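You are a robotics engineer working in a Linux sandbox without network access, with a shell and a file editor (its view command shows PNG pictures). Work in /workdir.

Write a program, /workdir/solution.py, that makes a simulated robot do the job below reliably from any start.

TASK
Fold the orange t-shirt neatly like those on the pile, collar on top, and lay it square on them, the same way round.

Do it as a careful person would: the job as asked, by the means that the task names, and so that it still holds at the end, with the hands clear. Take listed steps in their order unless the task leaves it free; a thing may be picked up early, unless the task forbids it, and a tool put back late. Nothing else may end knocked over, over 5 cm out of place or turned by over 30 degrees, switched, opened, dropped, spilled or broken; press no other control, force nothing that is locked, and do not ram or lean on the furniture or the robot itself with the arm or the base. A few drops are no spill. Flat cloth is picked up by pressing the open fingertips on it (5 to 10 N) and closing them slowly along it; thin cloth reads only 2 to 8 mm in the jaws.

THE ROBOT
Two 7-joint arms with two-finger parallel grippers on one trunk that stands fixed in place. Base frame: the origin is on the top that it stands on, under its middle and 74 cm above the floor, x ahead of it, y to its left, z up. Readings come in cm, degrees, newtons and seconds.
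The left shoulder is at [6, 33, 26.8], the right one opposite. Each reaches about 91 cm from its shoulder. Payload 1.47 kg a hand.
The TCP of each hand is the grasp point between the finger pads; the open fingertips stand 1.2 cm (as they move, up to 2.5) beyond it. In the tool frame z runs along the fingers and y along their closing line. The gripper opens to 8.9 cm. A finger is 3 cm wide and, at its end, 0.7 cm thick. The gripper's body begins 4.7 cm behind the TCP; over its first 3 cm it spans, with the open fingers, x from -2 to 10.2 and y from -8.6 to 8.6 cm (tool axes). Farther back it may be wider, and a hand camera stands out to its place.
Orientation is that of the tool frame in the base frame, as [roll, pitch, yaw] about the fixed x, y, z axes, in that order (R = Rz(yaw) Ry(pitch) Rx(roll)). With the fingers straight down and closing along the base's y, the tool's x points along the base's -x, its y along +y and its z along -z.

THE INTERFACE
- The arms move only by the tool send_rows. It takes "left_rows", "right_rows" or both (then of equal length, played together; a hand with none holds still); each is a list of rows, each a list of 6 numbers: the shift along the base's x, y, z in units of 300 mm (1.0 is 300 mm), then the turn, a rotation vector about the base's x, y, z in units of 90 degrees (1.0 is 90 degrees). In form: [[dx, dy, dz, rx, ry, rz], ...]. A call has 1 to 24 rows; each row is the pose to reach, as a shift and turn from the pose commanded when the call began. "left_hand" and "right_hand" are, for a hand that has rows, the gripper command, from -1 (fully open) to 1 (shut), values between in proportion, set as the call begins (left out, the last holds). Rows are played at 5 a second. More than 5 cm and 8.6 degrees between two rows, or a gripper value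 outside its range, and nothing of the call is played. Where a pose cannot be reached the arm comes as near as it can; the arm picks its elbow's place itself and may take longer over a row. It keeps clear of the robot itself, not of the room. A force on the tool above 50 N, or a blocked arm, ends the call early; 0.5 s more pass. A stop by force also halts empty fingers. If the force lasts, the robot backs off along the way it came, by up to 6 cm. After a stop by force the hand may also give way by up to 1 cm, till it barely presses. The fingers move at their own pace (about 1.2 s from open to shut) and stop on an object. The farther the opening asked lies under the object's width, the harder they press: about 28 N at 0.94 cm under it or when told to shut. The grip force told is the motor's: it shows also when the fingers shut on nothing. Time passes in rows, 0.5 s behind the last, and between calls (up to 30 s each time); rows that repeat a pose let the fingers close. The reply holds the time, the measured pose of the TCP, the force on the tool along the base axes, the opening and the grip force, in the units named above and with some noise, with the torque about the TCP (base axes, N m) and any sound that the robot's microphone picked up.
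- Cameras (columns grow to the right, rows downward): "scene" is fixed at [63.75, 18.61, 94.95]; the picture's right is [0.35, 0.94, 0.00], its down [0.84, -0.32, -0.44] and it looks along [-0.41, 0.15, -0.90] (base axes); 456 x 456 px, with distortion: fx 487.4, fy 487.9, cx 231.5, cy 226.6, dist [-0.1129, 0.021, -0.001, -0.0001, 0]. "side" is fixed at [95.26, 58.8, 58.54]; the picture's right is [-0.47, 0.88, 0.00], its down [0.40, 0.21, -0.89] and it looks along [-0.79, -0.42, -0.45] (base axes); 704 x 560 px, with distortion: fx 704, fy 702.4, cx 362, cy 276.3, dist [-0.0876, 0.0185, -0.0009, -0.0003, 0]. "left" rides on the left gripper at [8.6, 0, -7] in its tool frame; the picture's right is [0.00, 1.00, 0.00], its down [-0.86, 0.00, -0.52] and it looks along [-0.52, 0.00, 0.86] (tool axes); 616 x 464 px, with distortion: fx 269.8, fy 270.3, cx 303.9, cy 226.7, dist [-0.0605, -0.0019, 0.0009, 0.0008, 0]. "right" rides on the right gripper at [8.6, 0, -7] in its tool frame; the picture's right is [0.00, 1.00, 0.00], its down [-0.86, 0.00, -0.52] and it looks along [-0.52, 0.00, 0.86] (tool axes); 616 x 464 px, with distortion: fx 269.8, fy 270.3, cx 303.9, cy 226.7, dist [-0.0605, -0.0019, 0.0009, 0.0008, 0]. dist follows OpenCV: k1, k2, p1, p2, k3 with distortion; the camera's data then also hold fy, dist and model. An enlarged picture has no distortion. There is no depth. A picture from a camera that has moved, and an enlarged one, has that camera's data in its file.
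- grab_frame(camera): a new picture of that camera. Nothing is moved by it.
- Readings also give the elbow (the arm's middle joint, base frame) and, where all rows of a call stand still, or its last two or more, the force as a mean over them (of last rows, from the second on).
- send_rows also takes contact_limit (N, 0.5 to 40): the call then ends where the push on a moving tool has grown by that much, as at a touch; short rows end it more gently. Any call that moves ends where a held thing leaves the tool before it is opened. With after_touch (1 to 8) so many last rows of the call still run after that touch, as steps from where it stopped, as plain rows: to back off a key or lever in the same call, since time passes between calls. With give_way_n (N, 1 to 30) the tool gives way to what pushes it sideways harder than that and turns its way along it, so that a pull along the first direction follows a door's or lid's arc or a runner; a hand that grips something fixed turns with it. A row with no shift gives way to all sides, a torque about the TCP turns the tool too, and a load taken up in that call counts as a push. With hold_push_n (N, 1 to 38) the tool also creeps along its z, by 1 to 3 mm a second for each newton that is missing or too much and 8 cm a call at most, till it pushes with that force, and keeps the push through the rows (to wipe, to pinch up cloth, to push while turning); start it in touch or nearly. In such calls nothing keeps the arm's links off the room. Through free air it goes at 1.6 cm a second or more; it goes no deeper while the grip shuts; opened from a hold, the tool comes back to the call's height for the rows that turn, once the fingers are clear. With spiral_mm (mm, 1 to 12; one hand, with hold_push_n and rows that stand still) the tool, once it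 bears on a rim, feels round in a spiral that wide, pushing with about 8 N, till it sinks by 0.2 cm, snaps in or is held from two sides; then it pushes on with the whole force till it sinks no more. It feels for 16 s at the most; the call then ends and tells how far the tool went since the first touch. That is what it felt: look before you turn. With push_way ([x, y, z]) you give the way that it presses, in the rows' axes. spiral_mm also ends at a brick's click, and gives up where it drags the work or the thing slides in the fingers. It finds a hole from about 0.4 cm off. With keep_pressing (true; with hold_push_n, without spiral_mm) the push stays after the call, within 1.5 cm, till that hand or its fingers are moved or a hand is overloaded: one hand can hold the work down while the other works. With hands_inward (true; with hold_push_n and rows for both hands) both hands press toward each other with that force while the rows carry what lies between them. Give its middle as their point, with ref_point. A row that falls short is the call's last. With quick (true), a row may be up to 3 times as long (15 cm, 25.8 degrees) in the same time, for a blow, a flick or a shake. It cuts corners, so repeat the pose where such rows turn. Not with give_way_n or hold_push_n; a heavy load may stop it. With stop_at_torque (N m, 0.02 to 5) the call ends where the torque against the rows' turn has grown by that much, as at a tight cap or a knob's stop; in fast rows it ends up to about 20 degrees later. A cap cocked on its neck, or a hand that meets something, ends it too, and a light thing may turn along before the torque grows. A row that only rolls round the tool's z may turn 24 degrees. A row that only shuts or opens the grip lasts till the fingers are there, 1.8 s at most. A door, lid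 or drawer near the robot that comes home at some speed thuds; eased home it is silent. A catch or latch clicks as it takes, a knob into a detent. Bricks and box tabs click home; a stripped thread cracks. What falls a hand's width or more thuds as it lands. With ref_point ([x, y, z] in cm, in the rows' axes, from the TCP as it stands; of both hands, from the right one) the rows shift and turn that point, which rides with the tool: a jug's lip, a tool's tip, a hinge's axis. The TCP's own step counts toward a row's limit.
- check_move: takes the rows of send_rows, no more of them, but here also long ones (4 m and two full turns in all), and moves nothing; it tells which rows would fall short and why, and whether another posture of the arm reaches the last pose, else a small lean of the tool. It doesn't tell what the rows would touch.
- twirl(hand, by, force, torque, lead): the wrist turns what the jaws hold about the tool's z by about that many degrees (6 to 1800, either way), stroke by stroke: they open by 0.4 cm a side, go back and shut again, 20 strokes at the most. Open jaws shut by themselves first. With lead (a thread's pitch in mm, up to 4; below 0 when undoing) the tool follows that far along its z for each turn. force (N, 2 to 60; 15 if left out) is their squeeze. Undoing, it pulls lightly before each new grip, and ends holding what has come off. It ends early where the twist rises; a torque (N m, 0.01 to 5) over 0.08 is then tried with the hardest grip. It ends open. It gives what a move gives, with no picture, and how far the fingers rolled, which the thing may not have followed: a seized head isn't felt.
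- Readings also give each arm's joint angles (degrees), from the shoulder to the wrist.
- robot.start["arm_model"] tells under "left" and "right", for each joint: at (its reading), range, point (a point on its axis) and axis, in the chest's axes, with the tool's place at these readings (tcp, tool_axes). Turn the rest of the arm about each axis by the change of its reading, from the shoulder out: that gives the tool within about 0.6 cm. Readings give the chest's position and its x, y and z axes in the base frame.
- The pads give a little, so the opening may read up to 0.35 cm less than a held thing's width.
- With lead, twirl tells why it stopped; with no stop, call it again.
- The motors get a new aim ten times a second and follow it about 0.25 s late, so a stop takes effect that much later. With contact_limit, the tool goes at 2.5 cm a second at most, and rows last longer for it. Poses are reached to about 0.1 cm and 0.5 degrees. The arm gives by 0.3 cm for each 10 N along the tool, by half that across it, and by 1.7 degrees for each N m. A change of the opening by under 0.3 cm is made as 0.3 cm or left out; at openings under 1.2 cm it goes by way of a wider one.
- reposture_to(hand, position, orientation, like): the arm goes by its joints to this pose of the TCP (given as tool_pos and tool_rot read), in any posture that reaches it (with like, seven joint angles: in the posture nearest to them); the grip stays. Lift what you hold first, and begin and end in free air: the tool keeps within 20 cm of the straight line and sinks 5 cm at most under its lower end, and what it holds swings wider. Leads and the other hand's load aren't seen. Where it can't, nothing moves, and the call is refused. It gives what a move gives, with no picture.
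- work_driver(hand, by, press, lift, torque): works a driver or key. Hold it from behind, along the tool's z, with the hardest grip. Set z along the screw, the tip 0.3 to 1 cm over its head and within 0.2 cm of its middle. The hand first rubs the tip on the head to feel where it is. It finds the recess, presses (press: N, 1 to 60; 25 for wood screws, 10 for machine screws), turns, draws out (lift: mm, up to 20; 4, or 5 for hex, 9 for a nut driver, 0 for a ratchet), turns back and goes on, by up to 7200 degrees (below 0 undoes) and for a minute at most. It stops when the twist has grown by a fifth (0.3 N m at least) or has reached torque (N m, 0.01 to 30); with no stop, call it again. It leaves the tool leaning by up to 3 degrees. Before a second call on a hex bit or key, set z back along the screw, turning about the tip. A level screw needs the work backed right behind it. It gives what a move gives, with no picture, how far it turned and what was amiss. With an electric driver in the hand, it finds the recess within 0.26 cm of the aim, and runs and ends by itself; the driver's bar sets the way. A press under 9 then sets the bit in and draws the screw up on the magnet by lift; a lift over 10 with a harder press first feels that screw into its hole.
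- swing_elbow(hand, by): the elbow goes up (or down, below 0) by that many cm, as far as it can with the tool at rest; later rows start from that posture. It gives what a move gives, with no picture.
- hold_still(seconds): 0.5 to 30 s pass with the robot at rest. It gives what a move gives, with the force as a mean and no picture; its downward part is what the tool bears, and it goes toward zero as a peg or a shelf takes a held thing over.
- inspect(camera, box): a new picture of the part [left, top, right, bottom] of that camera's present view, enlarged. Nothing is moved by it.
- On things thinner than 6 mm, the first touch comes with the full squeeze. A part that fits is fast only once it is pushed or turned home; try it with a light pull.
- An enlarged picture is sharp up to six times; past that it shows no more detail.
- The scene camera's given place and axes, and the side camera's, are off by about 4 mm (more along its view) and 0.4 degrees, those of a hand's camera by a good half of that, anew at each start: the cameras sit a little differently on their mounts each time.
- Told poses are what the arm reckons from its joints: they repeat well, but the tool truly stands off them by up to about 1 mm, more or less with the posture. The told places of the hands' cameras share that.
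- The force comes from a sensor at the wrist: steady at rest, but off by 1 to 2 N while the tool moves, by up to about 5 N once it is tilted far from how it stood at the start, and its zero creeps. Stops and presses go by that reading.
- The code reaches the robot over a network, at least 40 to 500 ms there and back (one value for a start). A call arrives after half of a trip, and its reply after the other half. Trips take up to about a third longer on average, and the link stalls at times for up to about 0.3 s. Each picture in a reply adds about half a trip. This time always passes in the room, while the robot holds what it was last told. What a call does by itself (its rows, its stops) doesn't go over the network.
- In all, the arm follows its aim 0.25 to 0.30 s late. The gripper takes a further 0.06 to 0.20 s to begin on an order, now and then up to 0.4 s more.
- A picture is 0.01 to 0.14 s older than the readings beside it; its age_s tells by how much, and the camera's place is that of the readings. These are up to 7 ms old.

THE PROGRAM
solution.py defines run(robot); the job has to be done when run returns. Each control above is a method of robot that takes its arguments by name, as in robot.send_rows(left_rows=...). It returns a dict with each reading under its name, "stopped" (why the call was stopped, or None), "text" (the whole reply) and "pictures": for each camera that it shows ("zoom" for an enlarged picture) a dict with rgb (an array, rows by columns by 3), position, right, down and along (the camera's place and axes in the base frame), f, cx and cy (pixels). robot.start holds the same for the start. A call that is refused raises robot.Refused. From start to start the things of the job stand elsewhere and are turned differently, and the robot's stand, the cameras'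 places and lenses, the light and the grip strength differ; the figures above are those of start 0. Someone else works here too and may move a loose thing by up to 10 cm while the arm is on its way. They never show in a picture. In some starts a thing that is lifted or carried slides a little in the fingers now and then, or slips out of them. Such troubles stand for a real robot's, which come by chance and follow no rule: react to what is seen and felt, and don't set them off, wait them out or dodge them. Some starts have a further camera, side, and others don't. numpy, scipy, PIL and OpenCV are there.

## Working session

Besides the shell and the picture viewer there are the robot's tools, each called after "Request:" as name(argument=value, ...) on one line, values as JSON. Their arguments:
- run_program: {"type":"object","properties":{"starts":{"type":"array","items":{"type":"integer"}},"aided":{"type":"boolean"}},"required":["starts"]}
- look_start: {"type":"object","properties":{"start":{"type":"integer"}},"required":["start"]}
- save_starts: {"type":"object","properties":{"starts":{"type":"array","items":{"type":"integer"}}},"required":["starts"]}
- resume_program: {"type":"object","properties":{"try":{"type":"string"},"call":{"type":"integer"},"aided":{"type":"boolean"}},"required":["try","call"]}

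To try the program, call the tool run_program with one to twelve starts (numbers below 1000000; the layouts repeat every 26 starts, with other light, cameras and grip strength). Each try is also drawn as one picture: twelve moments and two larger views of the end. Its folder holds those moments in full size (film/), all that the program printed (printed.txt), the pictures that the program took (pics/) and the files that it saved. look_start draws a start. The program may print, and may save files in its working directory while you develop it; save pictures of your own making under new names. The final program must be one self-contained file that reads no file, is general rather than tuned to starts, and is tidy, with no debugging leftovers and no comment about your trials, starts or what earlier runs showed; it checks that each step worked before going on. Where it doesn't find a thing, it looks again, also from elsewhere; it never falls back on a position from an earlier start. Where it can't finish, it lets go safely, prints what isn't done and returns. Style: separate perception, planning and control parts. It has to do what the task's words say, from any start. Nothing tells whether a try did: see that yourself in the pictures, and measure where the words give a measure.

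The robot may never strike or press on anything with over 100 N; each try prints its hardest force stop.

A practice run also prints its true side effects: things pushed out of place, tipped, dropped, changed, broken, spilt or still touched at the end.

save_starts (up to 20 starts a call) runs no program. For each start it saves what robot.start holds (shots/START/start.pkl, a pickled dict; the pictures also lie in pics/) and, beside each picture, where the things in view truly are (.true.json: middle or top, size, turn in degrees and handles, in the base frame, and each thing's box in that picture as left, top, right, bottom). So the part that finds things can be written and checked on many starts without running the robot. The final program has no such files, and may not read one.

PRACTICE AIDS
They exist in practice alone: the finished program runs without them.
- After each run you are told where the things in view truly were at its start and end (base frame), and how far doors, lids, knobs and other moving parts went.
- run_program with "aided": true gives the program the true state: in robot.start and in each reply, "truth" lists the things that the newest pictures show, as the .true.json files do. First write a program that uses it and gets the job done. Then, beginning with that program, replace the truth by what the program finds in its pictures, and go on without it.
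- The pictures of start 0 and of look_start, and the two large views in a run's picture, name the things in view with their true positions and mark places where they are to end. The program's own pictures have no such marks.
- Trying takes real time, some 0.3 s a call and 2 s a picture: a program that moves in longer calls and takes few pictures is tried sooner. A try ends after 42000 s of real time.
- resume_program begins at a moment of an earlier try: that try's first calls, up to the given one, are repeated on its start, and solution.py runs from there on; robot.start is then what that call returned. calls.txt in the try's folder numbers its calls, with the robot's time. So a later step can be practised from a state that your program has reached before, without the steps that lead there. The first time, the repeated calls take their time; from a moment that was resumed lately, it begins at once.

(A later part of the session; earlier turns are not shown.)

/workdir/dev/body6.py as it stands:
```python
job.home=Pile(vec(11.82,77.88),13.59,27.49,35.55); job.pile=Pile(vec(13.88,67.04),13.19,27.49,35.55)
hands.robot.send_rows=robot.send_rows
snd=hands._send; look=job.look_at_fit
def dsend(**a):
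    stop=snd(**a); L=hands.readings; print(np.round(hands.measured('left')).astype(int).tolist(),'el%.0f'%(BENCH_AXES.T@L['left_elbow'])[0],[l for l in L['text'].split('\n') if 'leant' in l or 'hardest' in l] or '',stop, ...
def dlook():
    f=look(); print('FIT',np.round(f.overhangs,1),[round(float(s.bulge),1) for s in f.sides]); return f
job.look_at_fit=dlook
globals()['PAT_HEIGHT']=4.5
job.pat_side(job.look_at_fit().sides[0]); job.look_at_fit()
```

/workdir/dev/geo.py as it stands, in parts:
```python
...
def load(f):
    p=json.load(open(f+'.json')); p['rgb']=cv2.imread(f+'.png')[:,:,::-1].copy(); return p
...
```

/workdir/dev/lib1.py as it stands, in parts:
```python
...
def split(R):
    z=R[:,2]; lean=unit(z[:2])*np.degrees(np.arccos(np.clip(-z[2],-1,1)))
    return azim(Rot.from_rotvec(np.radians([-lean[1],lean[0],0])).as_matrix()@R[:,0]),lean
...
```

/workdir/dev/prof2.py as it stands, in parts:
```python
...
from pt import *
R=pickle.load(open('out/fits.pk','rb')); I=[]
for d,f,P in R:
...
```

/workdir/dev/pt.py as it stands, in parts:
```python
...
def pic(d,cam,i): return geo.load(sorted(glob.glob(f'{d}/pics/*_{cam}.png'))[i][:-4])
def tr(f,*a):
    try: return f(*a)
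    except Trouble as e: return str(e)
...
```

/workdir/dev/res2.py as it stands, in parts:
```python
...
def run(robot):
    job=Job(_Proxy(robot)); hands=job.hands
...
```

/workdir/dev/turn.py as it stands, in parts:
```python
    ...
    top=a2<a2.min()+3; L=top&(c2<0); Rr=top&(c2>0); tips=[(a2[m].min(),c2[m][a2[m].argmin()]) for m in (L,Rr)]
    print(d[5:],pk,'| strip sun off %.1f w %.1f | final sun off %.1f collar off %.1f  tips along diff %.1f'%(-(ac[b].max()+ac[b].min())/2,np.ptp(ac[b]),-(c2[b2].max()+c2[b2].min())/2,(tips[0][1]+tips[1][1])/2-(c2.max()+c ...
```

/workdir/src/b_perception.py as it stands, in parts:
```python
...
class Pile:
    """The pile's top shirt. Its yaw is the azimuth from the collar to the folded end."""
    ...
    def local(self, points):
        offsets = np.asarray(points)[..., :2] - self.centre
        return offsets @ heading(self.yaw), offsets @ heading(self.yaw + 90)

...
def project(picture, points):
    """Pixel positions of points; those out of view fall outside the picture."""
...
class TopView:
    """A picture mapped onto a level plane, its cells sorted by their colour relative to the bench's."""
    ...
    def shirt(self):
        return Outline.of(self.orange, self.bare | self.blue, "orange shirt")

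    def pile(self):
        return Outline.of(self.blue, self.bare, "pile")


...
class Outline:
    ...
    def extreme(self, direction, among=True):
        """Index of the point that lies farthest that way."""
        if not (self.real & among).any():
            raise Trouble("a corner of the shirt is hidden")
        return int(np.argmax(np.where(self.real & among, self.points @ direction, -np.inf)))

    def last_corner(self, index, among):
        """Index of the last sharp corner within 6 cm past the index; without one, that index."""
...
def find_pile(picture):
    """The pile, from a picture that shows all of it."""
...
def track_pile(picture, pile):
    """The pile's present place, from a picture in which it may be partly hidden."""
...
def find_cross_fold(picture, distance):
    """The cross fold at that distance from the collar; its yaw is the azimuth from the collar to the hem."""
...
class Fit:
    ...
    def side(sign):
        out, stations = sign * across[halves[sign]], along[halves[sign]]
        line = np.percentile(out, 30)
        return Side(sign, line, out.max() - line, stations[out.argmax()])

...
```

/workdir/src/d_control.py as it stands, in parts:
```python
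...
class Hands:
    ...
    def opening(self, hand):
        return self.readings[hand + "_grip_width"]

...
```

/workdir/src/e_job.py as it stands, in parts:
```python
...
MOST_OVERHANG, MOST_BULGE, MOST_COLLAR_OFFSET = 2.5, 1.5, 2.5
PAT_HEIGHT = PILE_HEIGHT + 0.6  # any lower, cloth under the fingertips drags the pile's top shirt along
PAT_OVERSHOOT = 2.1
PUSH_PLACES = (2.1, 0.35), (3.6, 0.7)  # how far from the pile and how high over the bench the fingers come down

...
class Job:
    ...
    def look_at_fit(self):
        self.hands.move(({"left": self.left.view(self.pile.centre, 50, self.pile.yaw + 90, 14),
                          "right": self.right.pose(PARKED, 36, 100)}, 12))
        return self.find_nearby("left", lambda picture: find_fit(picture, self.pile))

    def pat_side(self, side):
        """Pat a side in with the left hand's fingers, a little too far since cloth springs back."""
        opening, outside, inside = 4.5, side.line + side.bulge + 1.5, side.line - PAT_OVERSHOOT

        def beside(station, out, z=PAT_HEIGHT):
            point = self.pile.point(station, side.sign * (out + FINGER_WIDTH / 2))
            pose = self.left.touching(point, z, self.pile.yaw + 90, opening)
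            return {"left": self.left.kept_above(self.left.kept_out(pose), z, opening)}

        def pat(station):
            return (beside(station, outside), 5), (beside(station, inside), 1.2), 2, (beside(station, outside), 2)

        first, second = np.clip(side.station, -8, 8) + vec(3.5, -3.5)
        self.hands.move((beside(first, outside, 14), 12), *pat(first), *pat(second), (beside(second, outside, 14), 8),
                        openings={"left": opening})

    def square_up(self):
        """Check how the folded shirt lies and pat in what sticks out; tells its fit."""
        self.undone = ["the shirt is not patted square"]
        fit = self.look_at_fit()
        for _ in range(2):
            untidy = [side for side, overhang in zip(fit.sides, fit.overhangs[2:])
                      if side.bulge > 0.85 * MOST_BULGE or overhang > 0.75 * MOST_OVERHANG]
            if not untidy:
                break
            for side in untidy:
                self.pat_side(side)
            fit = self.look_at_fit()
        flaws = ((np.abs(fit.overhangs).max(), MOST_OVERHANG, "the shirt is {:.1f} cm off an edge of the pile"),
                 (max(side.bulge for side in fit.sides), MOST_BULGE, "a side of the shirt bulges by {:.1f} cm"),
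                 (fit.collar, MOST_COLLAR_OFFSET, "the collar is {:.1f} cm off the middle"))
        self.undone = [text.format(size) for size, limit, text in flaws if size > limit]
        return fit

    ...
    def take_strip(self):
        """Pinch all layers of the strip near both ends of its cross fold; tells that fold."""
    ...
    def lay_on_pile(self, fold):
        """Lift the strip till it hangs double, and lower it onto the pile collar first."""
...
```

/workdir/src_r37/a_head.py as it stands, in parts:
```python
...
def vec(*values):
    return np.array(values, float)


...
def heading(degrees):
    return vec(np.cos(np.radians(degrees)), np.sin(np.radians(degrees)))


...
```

View /workdir/out/a.png

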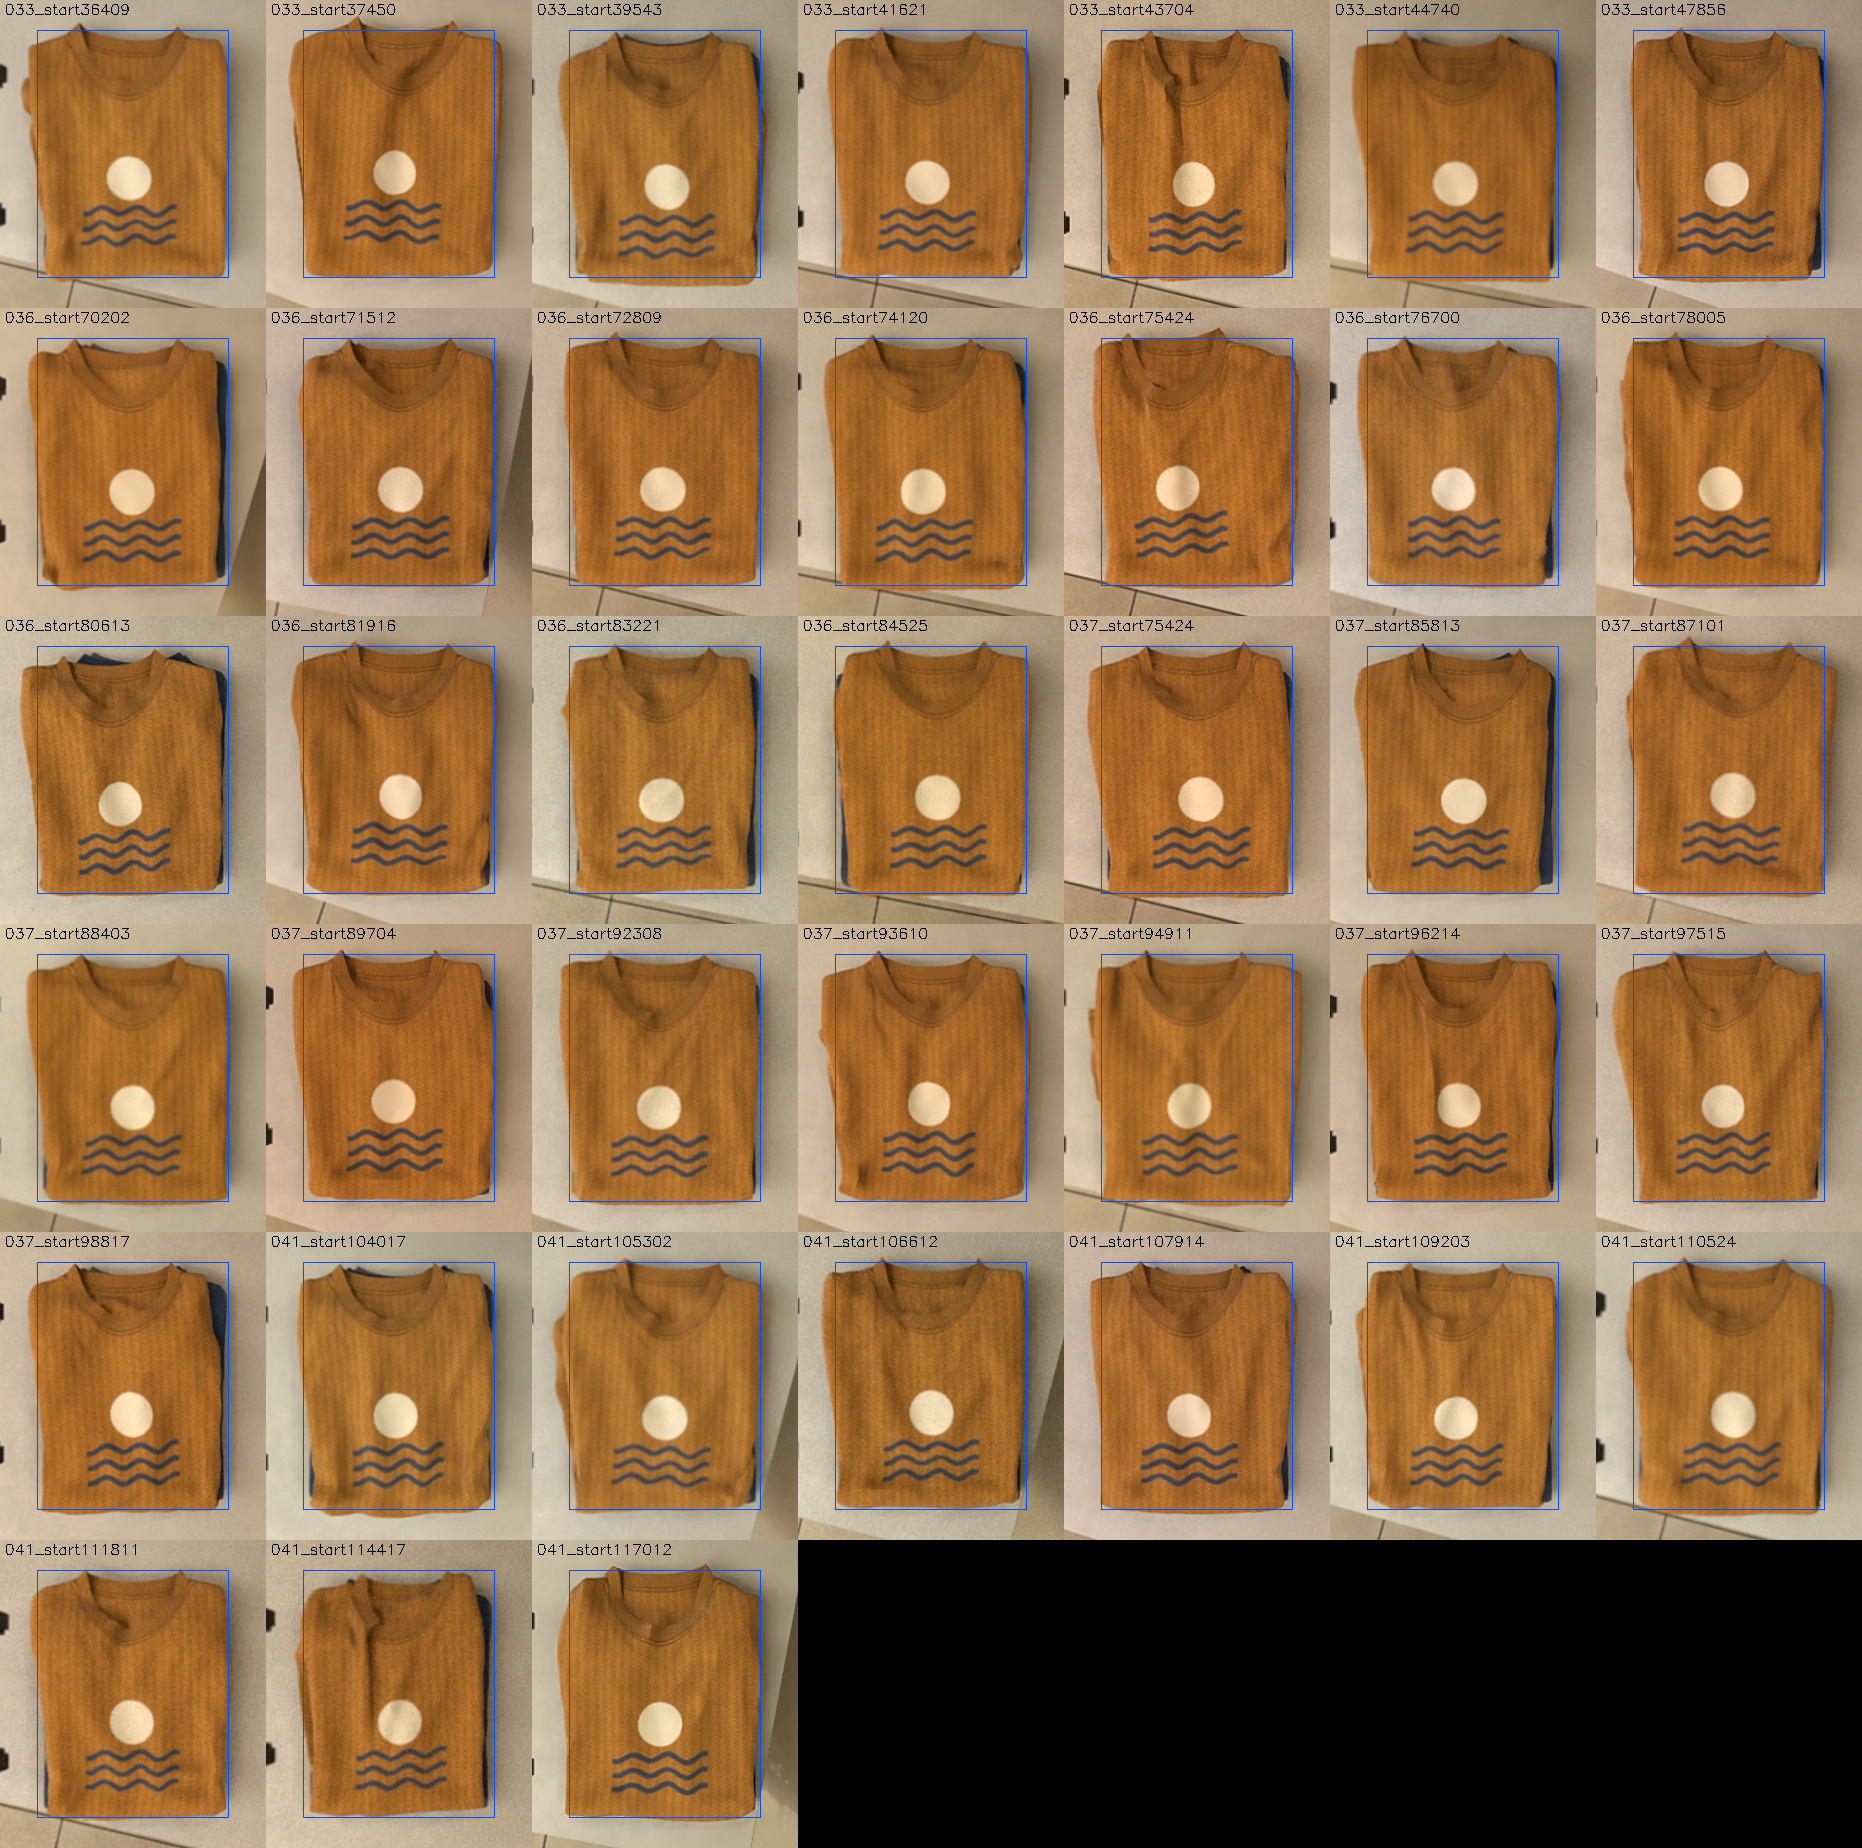

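```bash
cd /workdir && python3 - <<'E'
s=open('src/e_job.py').read()
s=s.replace("PAT_OVERSHOOT = 2.1\n","PAT_OVERSHOOT = 2.0\n")
s=s.replace("        opening, outside, inside = 4.5, side.line + side.bulge + 1.5, side.line - PAT_OVERSHOOT\n","        opening, outside = 4.5, side.line + side.bulge + 1.5\n        inside = (side.line + self.pile.width / 2) / 2 - PAT_OVERSHOOT\n")
s=s.replace("0.85 * MOST_BULGE","0.9 * MOST_BULGE")
open('src/e_job.py','w').write(s)
E
cat > /tmp/cr.py <<'E'
import sys; sys.path.insert(0,'dev')
from pt import *
rows=[]
for d in ['033_start43704','037_start96214','041_start114417','041_start118323']:
    fs=sorted(glob.glob(f'runs/{d}/pics/*.png')); R=[f for f in fs if 'right' in f]; i=fs.index(R[-1]); I=[]
    for f,z,(u0,v0) in ((R[-2],.5,(-8,2)),(R[-1],1,(-8,2))):
        p=geo.load(f[:-4]); S=9; A,C=np.meshgrid(np.arange(0,50,1/S)+v0,np.arange(0,55,1/S)+u0,indexing='ij')
        col,row=project(p,np.stack([C,A,np.full_like(A,z)],-1)); im=cv2.remap(p['rgb'],col,row,cv2.INTER_CUBIC)
        im=np.clip(im.astype(float)*230/np.percentile(im[...,0],97),0,255).astype(np.uint8)[:,:,::-1].copy(); cv2.putText(im,d,(4,14),0,.5,(0,0,0),1); I.append(im)
    rows.append(np.vstack(I))
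cv2.imwrite('out/a.png',np.hstack(rows))
E
python3 /tmp/cr.py
```

```text
(no output)
```

View /workdir/out/a.png

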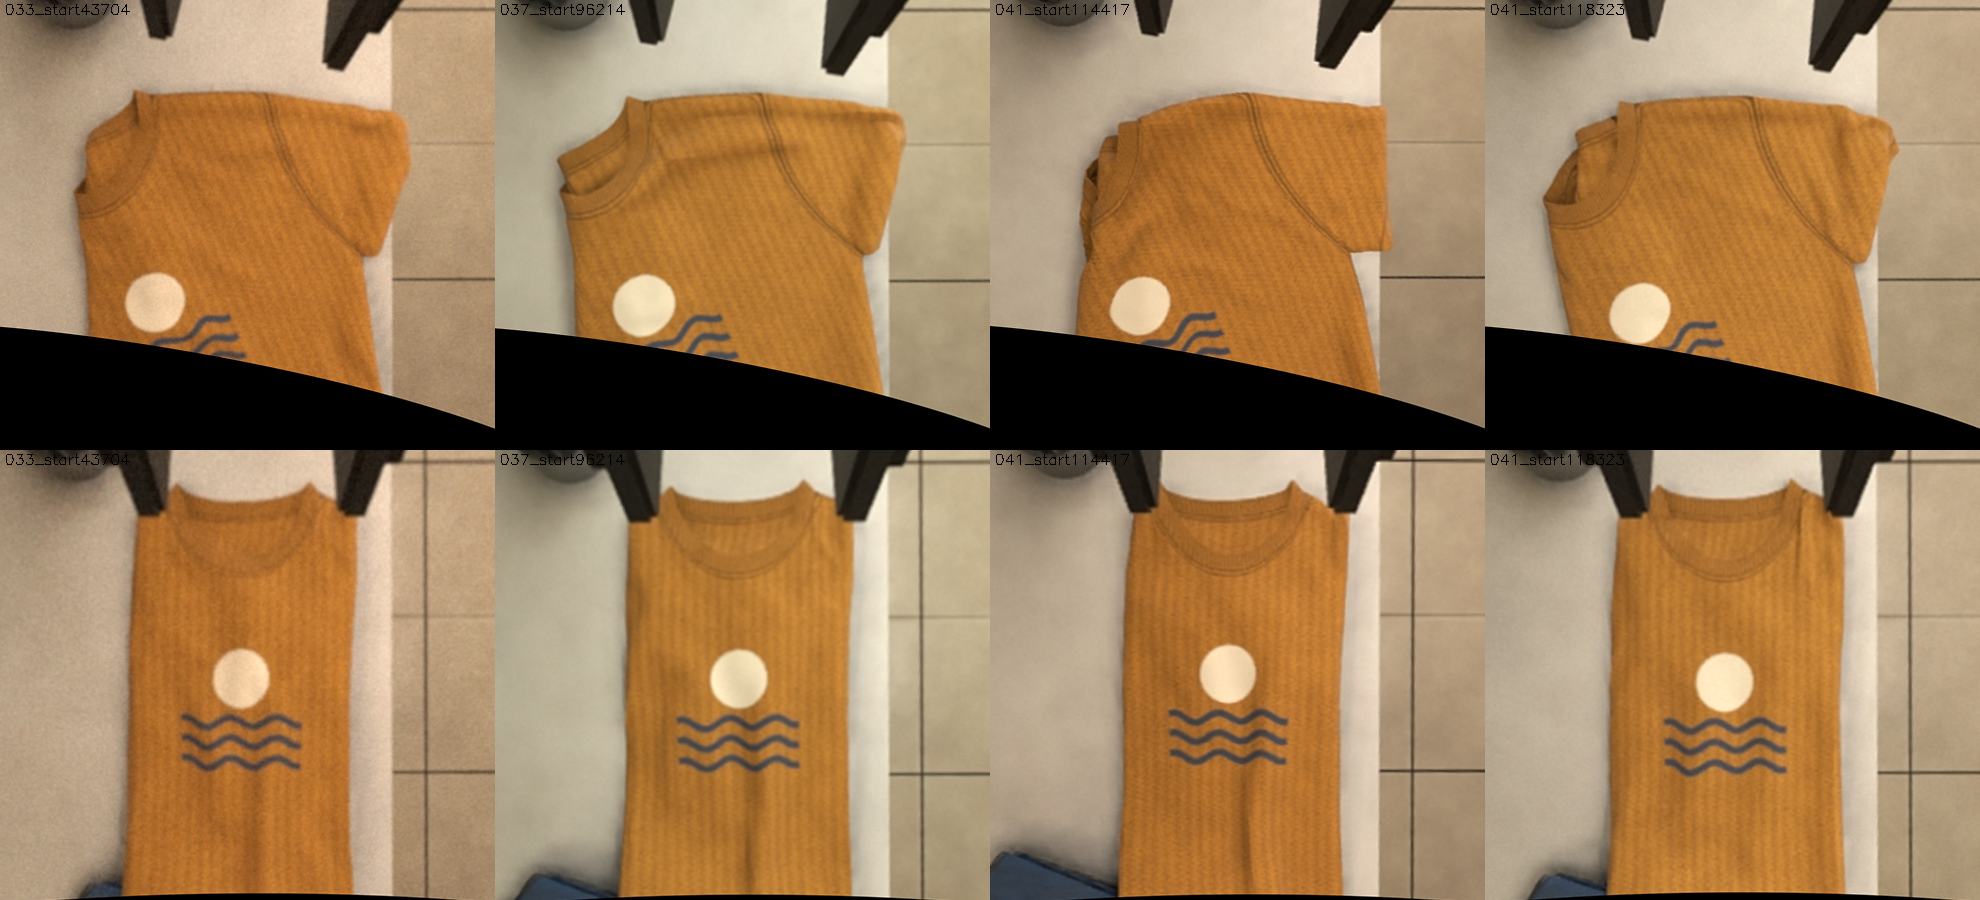

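```bash
cd /workdir && cat > /tmp/cr2.py <<'E'
import sys,pickle; sys.path.insert(0,'dev')
from pt import *
R=pickle.load(open('out/fits.pk','rb')); I=[]
def enh(im):
    g=im[...,0].astype(np.float32); g=cv2.GaussianBlur(g,(0,0),1.2); m=np.median(g[g.shape[0]//4:3*g.shape[0]//4,g.shape[1]//4:3*g.shape[1]//4]); return np.clip(150+(g/m-1)*420,0,255).astype(np.uint8)
for d,f,P in R:
    P=Pile(*P); p=geo.load(f[:-4]); S=4.6
    A,C=np.meshgrid(np.arange(-20,20,1/S),np.arange(-17,17,1/S),indexing='ij'); pts=P.centre+A[...,None]*heading(P.yaw)+C[...,None]*heading(P.yaw+90)
    col,row=project(p,np.concatenate([pts,np.full(A.shape+(1,),5.6)],-1)); a=enh(cv2.remap(p['rgb'],col,row,cv2.INTER_CUBIC))
    p=pic(d,'right',-1); F=find_cross_fold(p,35.4); A,C=np.meshgrid(np.arange(-30,9,1/S),np.arange(-17,17,1/S),indexing='ij'); pts=F.middle+A[...,None]*heading(F.yaw)+C[...,None]*heading(F.yaw+90)
    col,row=project(p,np.concatenate([pts,np.full(A.shape+(1,),1)],-1)); b=enh(cv2.remap(p['rgb'],col,row,cv2.INTER_CUBIC))
    im=np.vstack([b,a]); cv2.putText(im,d[14:]+' %.1f'%F.width,(14,12),0,.45,255,1); I.append(im)
n=12
while len(I)%n: I.append(I[0]*0)
cv2.imwrite('out/a.png',np.vstack([np.hstack(I[i:i+n]) for i in range(0,len(I),n)]))
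E
python3 /tmp/cr2.py
```

```text
(no output)
```

View /workdir/out/a.png

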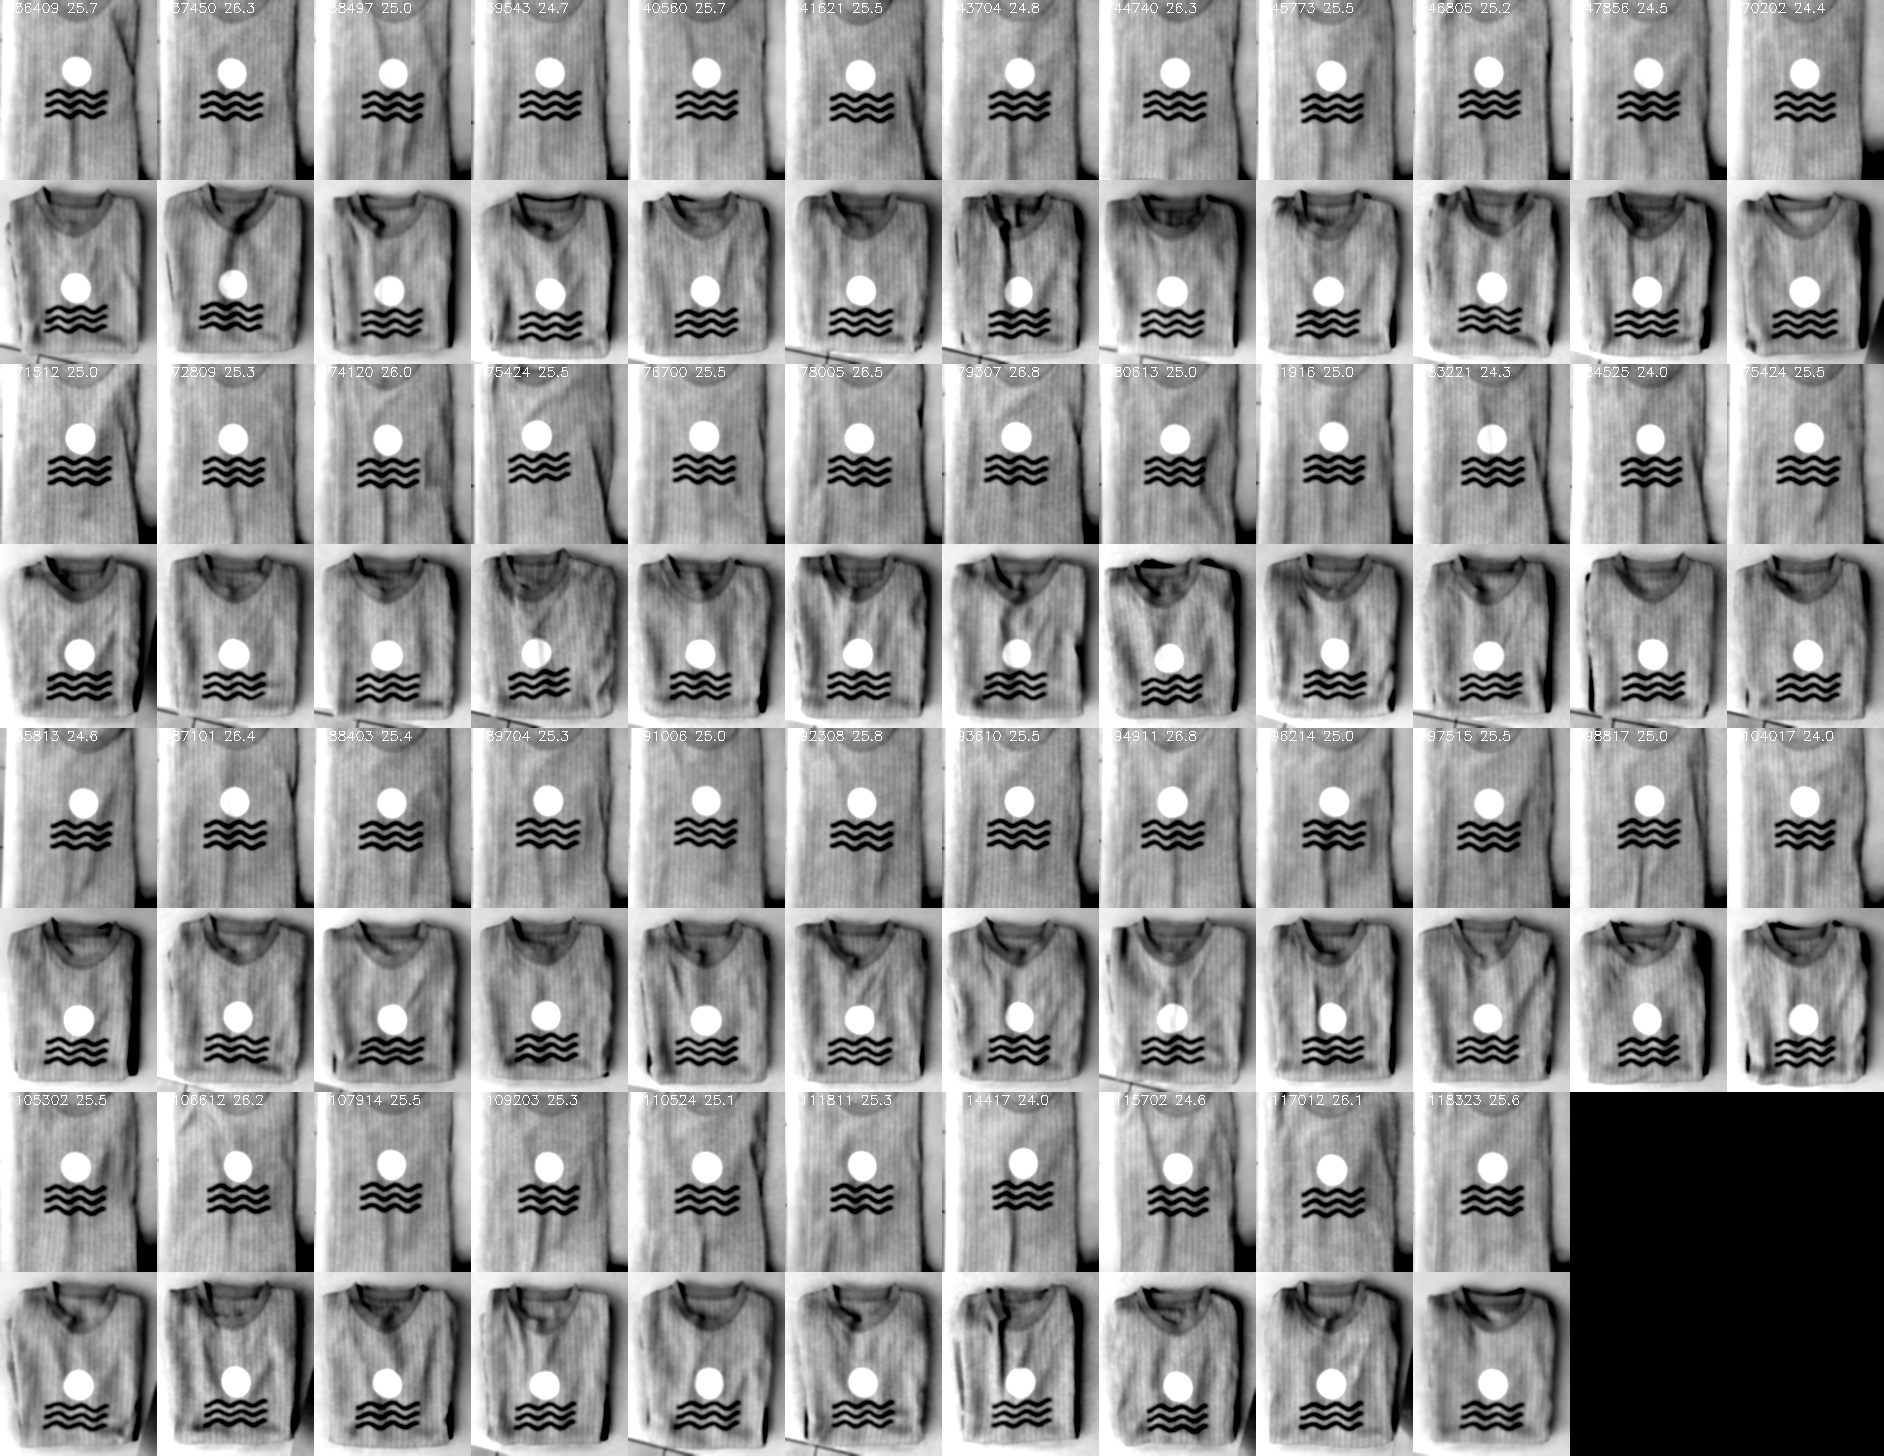

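```bash
cd /workdir && cat dev/res2.py; cat > dev/lay.py <<'E'
# resume build from the strip on: lay.py RUNDIR "python overrides"
import sys,subprocess; sys.path.insert(0,'dev')
exec(open('dev/wall.py').read().split("if __name__")[0])
d='runs/'+sys.argv[1]
fs=sorted(glob.glob(d+'/pics/*.png')); fs=[f for f in fs if '/000_' not in f]; i=max(n for n,f in enumerate(fs) if 'right' in f)
P=find_pile(geo.load(fs[0][:-4])); P0=P
for f in fs[2:i]:
    if 'left' in f and np.linalg.norm(np.array(geo.load(f[:-4])['position'])@B-[11,60,58])<1:
        try: P=track_pile(geo.load(f[:-4]),P)
        except Trouble: pass
grabs=[int(l.split()[0]) for l in open(d+'/calls.txt') if 'grab_frame' in l]
w=lambda P:f'Pile(vec({P.centre[0]:.2f},{P.centre[1]:.2f}),{P.yaw:.2f},{P.width:.2f},{P.length:.2f})'
open('dev/body6.py','w').write(f'''job.home={w(P0)}; job.pile={w(P)}
hands.robot.send_rows=robot.send_rows
globals().update({sys.argv[2] if sys.argv[2:] else ''})
fold=job.take_strip(); print('grips',hands.opening('left'),hands.opening('right'))
job.lay_on_pile(fold)
f=job.look_at_fit(); print('FIT',np.round(f.overhangs,1),[round(float(s.bulge),1) for s in f.sides],round(f.collar,1))
import pickle; pickle.dump((job.pile.centre,job.pile.yaw,job.pile.width,job.pile.length),open('pile.pk','wb'))
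''')
subprocess.run(['python3','dev/res2.py',d.split('start')[1],'dev/body6.py']); print('call',grabs[i]-1)
E
cat > dev/layv.py <<'E'
import sys,pickle; sys.path.insert(0,'dev')
from pt import *
I=[]
for k in sys.argv[1:]:
    d=glob.glob(f'runs/{k}_*')[0]; P=Pile(*pickle.load(open(glob.glob(d+'/**/pile.pk',recursive=True)[0],'rb'))); p=pic(d,'left',-1)
    S=8; A,C=np.meshgrid(np.arange(-21,21,1/S),np.arange(-19,19,1/S),indexing='ij'); pts=P.centre+A[...,None]*heading(P.yaw)+C[...,None]*heading(P.yaw+90)
    col,row=project(p,np.concatenate([pts,np.full(A.shape+(1,),5.6)],-1)); im=cv2.remap(p['rgb'],col,row,cv2.INTER_CUBIC)
    im=np.clip(im.astype(float)*215/np.percentile(im[...,0],97),0,255).astype(np.uint8)[:,:,::-1].copy()
    cv2.rectangle(im,(int((19-13.65)*S),int((21-17.6)*S)),(int((19+13.65)*S),int((21+17.6)*S)),(255,80,0),1)
    cv2.putText(im,d[5:],(4,14),0,.5,(0,0,0),1); I.append(im)
n=min(len(I),4 if len(I) in (7,8) else 6)
while len(I)%n: I.append(I[0]*0)
cv2.imwrite('out/a.png',np.vstack([np.hstack(I[i:i+n]) for i in range(0,len(I),n)]))
E
python3 dev/lay.py 041_start113101; python3 dev/lay.py 033_start43704;  python3 dev/lay.py 041_start114417
```

```text
# res2.py START file: solution.py for a resume; the file holds the body, with `job` at hand
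import pickle,glob,sys,numpy as np
k=int(sys.argv[1]); s=''.join(open(f).read() for f in sorted(glob.glob('/workdir/src/[a-y]_*.py')))
st=pickle.load(open(f'/workdir/shots/{k%26}/start.pkl','rb'))
start={'chest position':list(st['chest position']),'arm_model':{h:{n:np.array(st['arm_model'][h][n]).tolist() for n in ('point','axis','tool_axes')} for h in('left','right')}}
s+=f'''
class _Proxy:
    def __init__(s,r): s.r=r; s.start={{**{start!r},**dict(r.start)}}; s.Refused=r.Refused
    def send_rows(s,**a):
        x=s.r.send_rows(**a); print(x['time_s'],x['left_tool_pos'],x['left_contact_force'],x['left_joint angles'],x['stopped']); return x
    def grab_frame(s,**a): return s.r.grab_frame(**a)
def run(robot):
    job=Job(_Proxy(robot)); hands=job.hands
'''+''.join('    '+l for l in open(sys.argv[2]))
compile(s,'s','exec'); open('/workdir/solution.py','w').write(s)
call 38
call 49
call 39
```

Request:
resume_program(try="041_start114417", call=39)

```text
start 114417: the program ran to its end; ended at 113 s after 12 calls; force stops 0; side effects: ts pile was pushed out of place; picture: runs/050_start114417/film.png
truly, at the start (base frame, cm): orange t-shirt middle [36.9, 19.9, 2.8], its own corners (two of the hem, then the upper outer ends) [[46.3, 17.2, 0.1], [40.8, 27.4, 1.8], [50.4, 13.4, 0.1], [22.3, 14.5, 0.1]], the middle of its top edge [36.6, 35.9, 1.3], 18% lying open; folded t-shirt middle [58.1, 55.9, 2.9], turned 33.0 degrees; folded t-shirt middle [57.7, 57.4, 0.9], turned 30.0 degrees
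truly, at the end (base frame, cm): orange t-shirt middle [48.3, 42.0, 5.3], its own corners (two of the hem, then the upper outer ends) [[32.9, 40.6, 4.7], [35.8, 53.0, 4.5], [41.0, 43.0, 4.4], [41.4, 50.4, 5.7]], the middle of its top edge [33.4, 50.9, 4.1], 26% lying open; folded t-shirt middle [47.8, 42.9, 2.9], turned 66.0 degrees; folded t-shirt middle [47.2, 44.3, 0.9], turned 63.0 degrees
grips 0.74 0.66
FIT [ 0.4  0.2  1.8 -0.8] [1.9, 0.5] 2.5
```

```bash
cd /workdir && python3 dev/lay.py 041_start114417 "STRIP_STRETCH=0.6"
```

```text
call 39
```

Request:
resume_program(try="041_start114417", call=39)

```text
start 114417: the program ran to its end; ended at 112 s after 12 calls; force stops 0; side effects: ts pile was pushed out of place; picture: runs/051_start114417/film.png
truly, at the start (base frame, cm): orange t-shirt middle [36.9, 19.9, 2.8], its own corners (two of the hem, then the upper outer ends) [[46.3, 17.2, 0.1], [40.8, 27.4, 1.8], [50.4, 13.4, 0.1], [22.3, 14.5, 0.1]], the middle of its top edge [36.6, 35.9, 1.3], 18% lying open; folded t-shirt middle [58.1, 55.9, 2.9], turned 33.0 degrees; folded t-shirt middle [57.7, 57.4, 0.9], turned 30.0 degrees
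truly, at the end (base frame, cm): orange t-shirt middle [48.3, 42.2, 5.5], its own corners (two of the hem, then the upper outer ends) [[34.9, 43.6, 5.5], [36.3, 53.2, 4.6], [41.4, 42.2, 5.6], [41.0, 50.6, 6.8]], the middle of its top edge [33.8, 51.3, 4.1], 26% lying open; folded t-shirt middle [47.8, 42.9, 2.9], turned 66.0 degrees; folded t-shirt middle [47.2, 44.3, 0.9], turned 63.0 degrees
grips 0.74 0.66
FIT [ 0.4  0.4  0.9 -0.8] [1.8, 0.6] 2.3
```

```bash
cd /workdir && python3 dev/lay.py 041_start114417 "STRIP_STRETCH=2.6"
```

```text
call 39
```

Request:
resume_program(try="041_start114417", call=39)

```text
start 114417: the program ran to its end; ended at 112 s after 12 calls; force stops 0; side effects: ts pile was pushed out of place; picture: runs/052_start114417/film.png
truly, at the start (base frame, cm): orange t-shirt middle [36.9, 19.9, 2.8], its own corners (two of the hem, then the upper outer ends) [[46.3, 17.2, 0.1], [40.8, 27.4, 1.8], [50.4, 13.4, 0.1], [22.3, 14.5, 0.1]], the middle of its top edge [36.6, 35.9, 1.3], 18% lying open; folded t-shirt middle [58.1, 55.9, 2.9], turned 33.0 degrees; folded t-shirt middle [57.7, 57.4, 0.9], turned 30.0 degrees
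truly, at the end (base frame, cm): orange t-shirt middle [48.6, 42.1, 5.4], its own corners (two of the hem, then the upper outer ends) [[33.3, 42.0, 4.3], [36.4, 52.9, 4.5], [41.7, 42.1, 5.2], [43.2, 51.1, 6.7]], the middle of its top edge [33.9, 50.7, 4.1], 26% lying open; folded t-shirt middle [47.8, 42.9, 2.9], turned 66.0 degrees; folded t-shirt middle [47.2, 44.3, 0.9], turned 63.0 degrees
grips 0.74 0.7
FIT [ 0.  -0.1  1.  -0.7] [0.9, 0.5] 1.4
```

```bash
cd /workdir && python3 dev/lay.py 041_start113101
```

```text
call 38
```

Request:
resume_program(try="041_start113101", call=38)

```text
start 113101: the program ran to its end; ended at 134 s after 13 calls; force stops 0; side effects: ts pile was pushed out of place; picture: runs/053_start113101/film.png
truly, at the start (base frame, cm): orange t-shirt middle [31.7, 14.7, 2.8], its own corners (two of the hem, then the upper outer ends) [[41.4, 13.6, 0.1], [34.2, 22.8, 1.8], [46.0, 10.6, 0.1], [18.2, 6.9, 0.1]], the middle of its top edge [28.6, 30.4, 1.3], 17% lying open; folded t-shirt middle [61.8, 48.0, 2.9], turned 57.0 degrees; folded t-shirt middle [60.5, 49.0, 0.9], turned 54.0 degrees
truly, at the end (base frame, cm): orange t-shirt middle [56.8, 37.2, 5.3], its own corners (two of the hem, then the upper outer ends) [[41.4, 38.5, 5.1], [48.8, 47.7, 5.7], [51.5, 45.2, 4.7], [47.9, 41.8, 5.0]], the middle of its top edge [41.1, 45.4, 4.1], 28% lying open; folded t-shirt middle [56.0, 37.7, 2.9], turned 60.0 degrees; folded t-shirt middle [54.9, 38.9, 0.9], turned 58.0 degrees
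grips 0.67 0.67
FIT [0.1 0.4 2.2 0.5] [2.0, 0.8] 0.4
```

```bash
cd /workdir && python3 dev/layv.py 050 051 052 053
```

```text
(no output)
```

View /workdir/out/a.png

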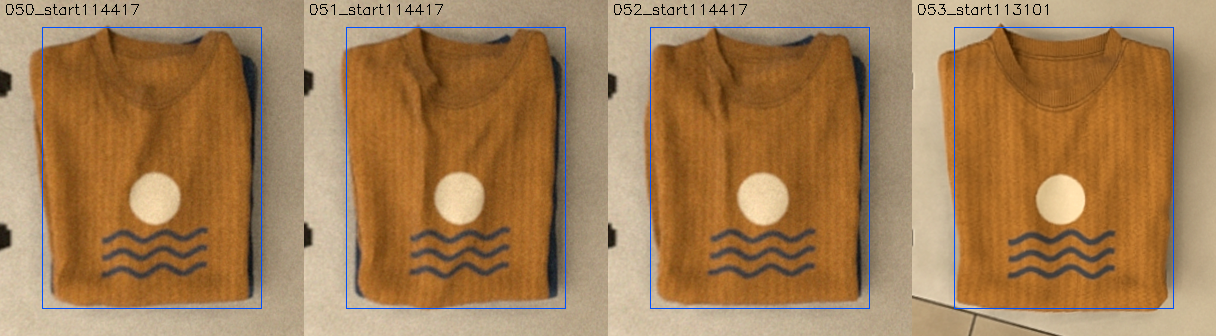

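```bash
cd /workdir && cat dev/sh.py; cat > /tmp/sh3.py <<'E'
import sys,pickle; sys.path.insert(0,'dev')
from pt import *
R=pickle.load(open('out/fits.pk','rb')); I=[]
for d,f,P in R:
    if d[5:8] not in('037','041'): continue
    P=Pile(*P); p=geo.load(f[:-4]); o=TopView(p,5.6).shirt(); along,across=P.local(o.points)
    offs,q=across-(across.min()+across.max())/2,P.width/4
    tips=[offs[np.where(np.abs(offs-h)<q-1,along,np.inf).argmin()] for h in(-q,q)]
    p=pic(d,'right',-2); cuff=vec(35,15); out=TopView(p,.5).shirt(); ab=np.abs(cuff[0]-out.points[:,0]-28)<3.5
    e=out.extreme(heading(-115),ab); c=out.last_corner(e,ab); g=tr(find_shoulder,p,7.4,cuff)
    S=13; u0,v0=-2,7; A,C=np.meshgrid(np.arange(0,18,1/S)+v0,np.arange(0,24,1/S)+u0,indexing='ij')
    col,row=project(p,np.stack([C,A,np.full_like(A,.5)],-1)); im=cv2.remap(p['rgb'],col,row,cv2.INTER_CUBIC)
    im=np.clip(im.astype(float)*230/np.percentile(im[...,0],97),0,255).astype(np.uint8)[:,:,::-1].copy()
    px=lambda q:(int((q[0]-u0)*S),int((q[1]-v0)*S))
    cv2.circle(im,px(out.points[e]),3,(255,0,0),1); cv2.circle(im,px(out.points[c]),5,(0,0,255),1)
    if not isinstance(g,str): cv2.circle(im,px(g.point),4,(0,120,0),-1)
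    cv2.putText(im,d[14:]+' off %.1f w %.1f'%(np.mean(tips),find_cross_fold(pic(d,'right',-1),35.4).width),(4,14),0,.5,(0,0,0),1); I.append((np.mean(tips),im))
I=[i for _,i in sorted(I,key=lambda t:t[0])]; n=6
while len(I)%n: I.append(I[0]*0)
cv2.imwrite('out/a.png',np.vstack([np.hstack(I[i:i+n]) for i in range(0,len(I),n)]))
E
python3 /tmp/sh3.py
```

```text
# ortho views of the hem and shoulder pictures with the grips found: sh.py round starts...
import sys; sys.path.insert(0,'dev')
from pt import *
def ortho(p,u0,u1,v0,v1,S=9,z=.5):
    u,v=np.meshgrid(np.arange(u0,u1,1/S),np.arange(v0,v1,1/S),indexing='ij')
    col,row=project(p,np.stack([u,v,np.full_like(u,z)],-1)); im=cv2.remap(p['rgb'],col,row,cv2.INTER_CUBIC)
    im=np.clip(im.astype(float)*215/np.percentile(im[...,0],97),0,255).astype(np.uint8)[:,:,::-1].copy()
    return im,(lambda q:(int((q[1]-v0)*S),int((q[0]-u0)*S)))
def pics(d):
    fs=sorted(glob.glob(f'{d}/pics/*.png'))[4:]; fs=[f for f in fs if f.endswith(('left.png','right.png')) and '/000_' not in f]
    R=[f for f in fs if 'right' in f]; i=fs.index(R[-1]); sh=R[-2]; hem=[f for f in fs[:fs.index(sh)] if 'left' in f][-1]
    return hem,sh,R[-1]
if __name__=='__main__':
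  I=[]
  for k in sys.argv[2:]:
    rd,k=k.split(':') if ':' in k else (sys.argv[1],k)
    hem,sh,st=pics(f'runs/{rd}_start{k}')
    p=geo.load(sh[:-4]); im,px=ortho(p,-8,42,5,45)
    g=tr(find_shoulder,p,7.0,vec(35,15))
    o=TopView(p,.5).shirt(); c=o.extreme(heading(-115), among=np.abs(35 - o.points[:, 0] - 28) < 3.5)
    cv2.circle(im,px(o.points[c]),4,(255,0,0),-1)
    if not isinstance(g,str): cv2.circle(im,px(g.point),4,(0,0,255),-1); print(k,r(g.point),r(g.ridge),r(o.points[c]))
    cv2.putText(im,k,(4,14),0,.5,(0,0,0),1); I.append(im)
  n=4
  while len(I)%n: I.append(I[0]*0)
  cv2.imwrite('out/a.png',np.vstack([np.hstack(I[i:i+n]) for i in range(0,len(I),n)]))
```

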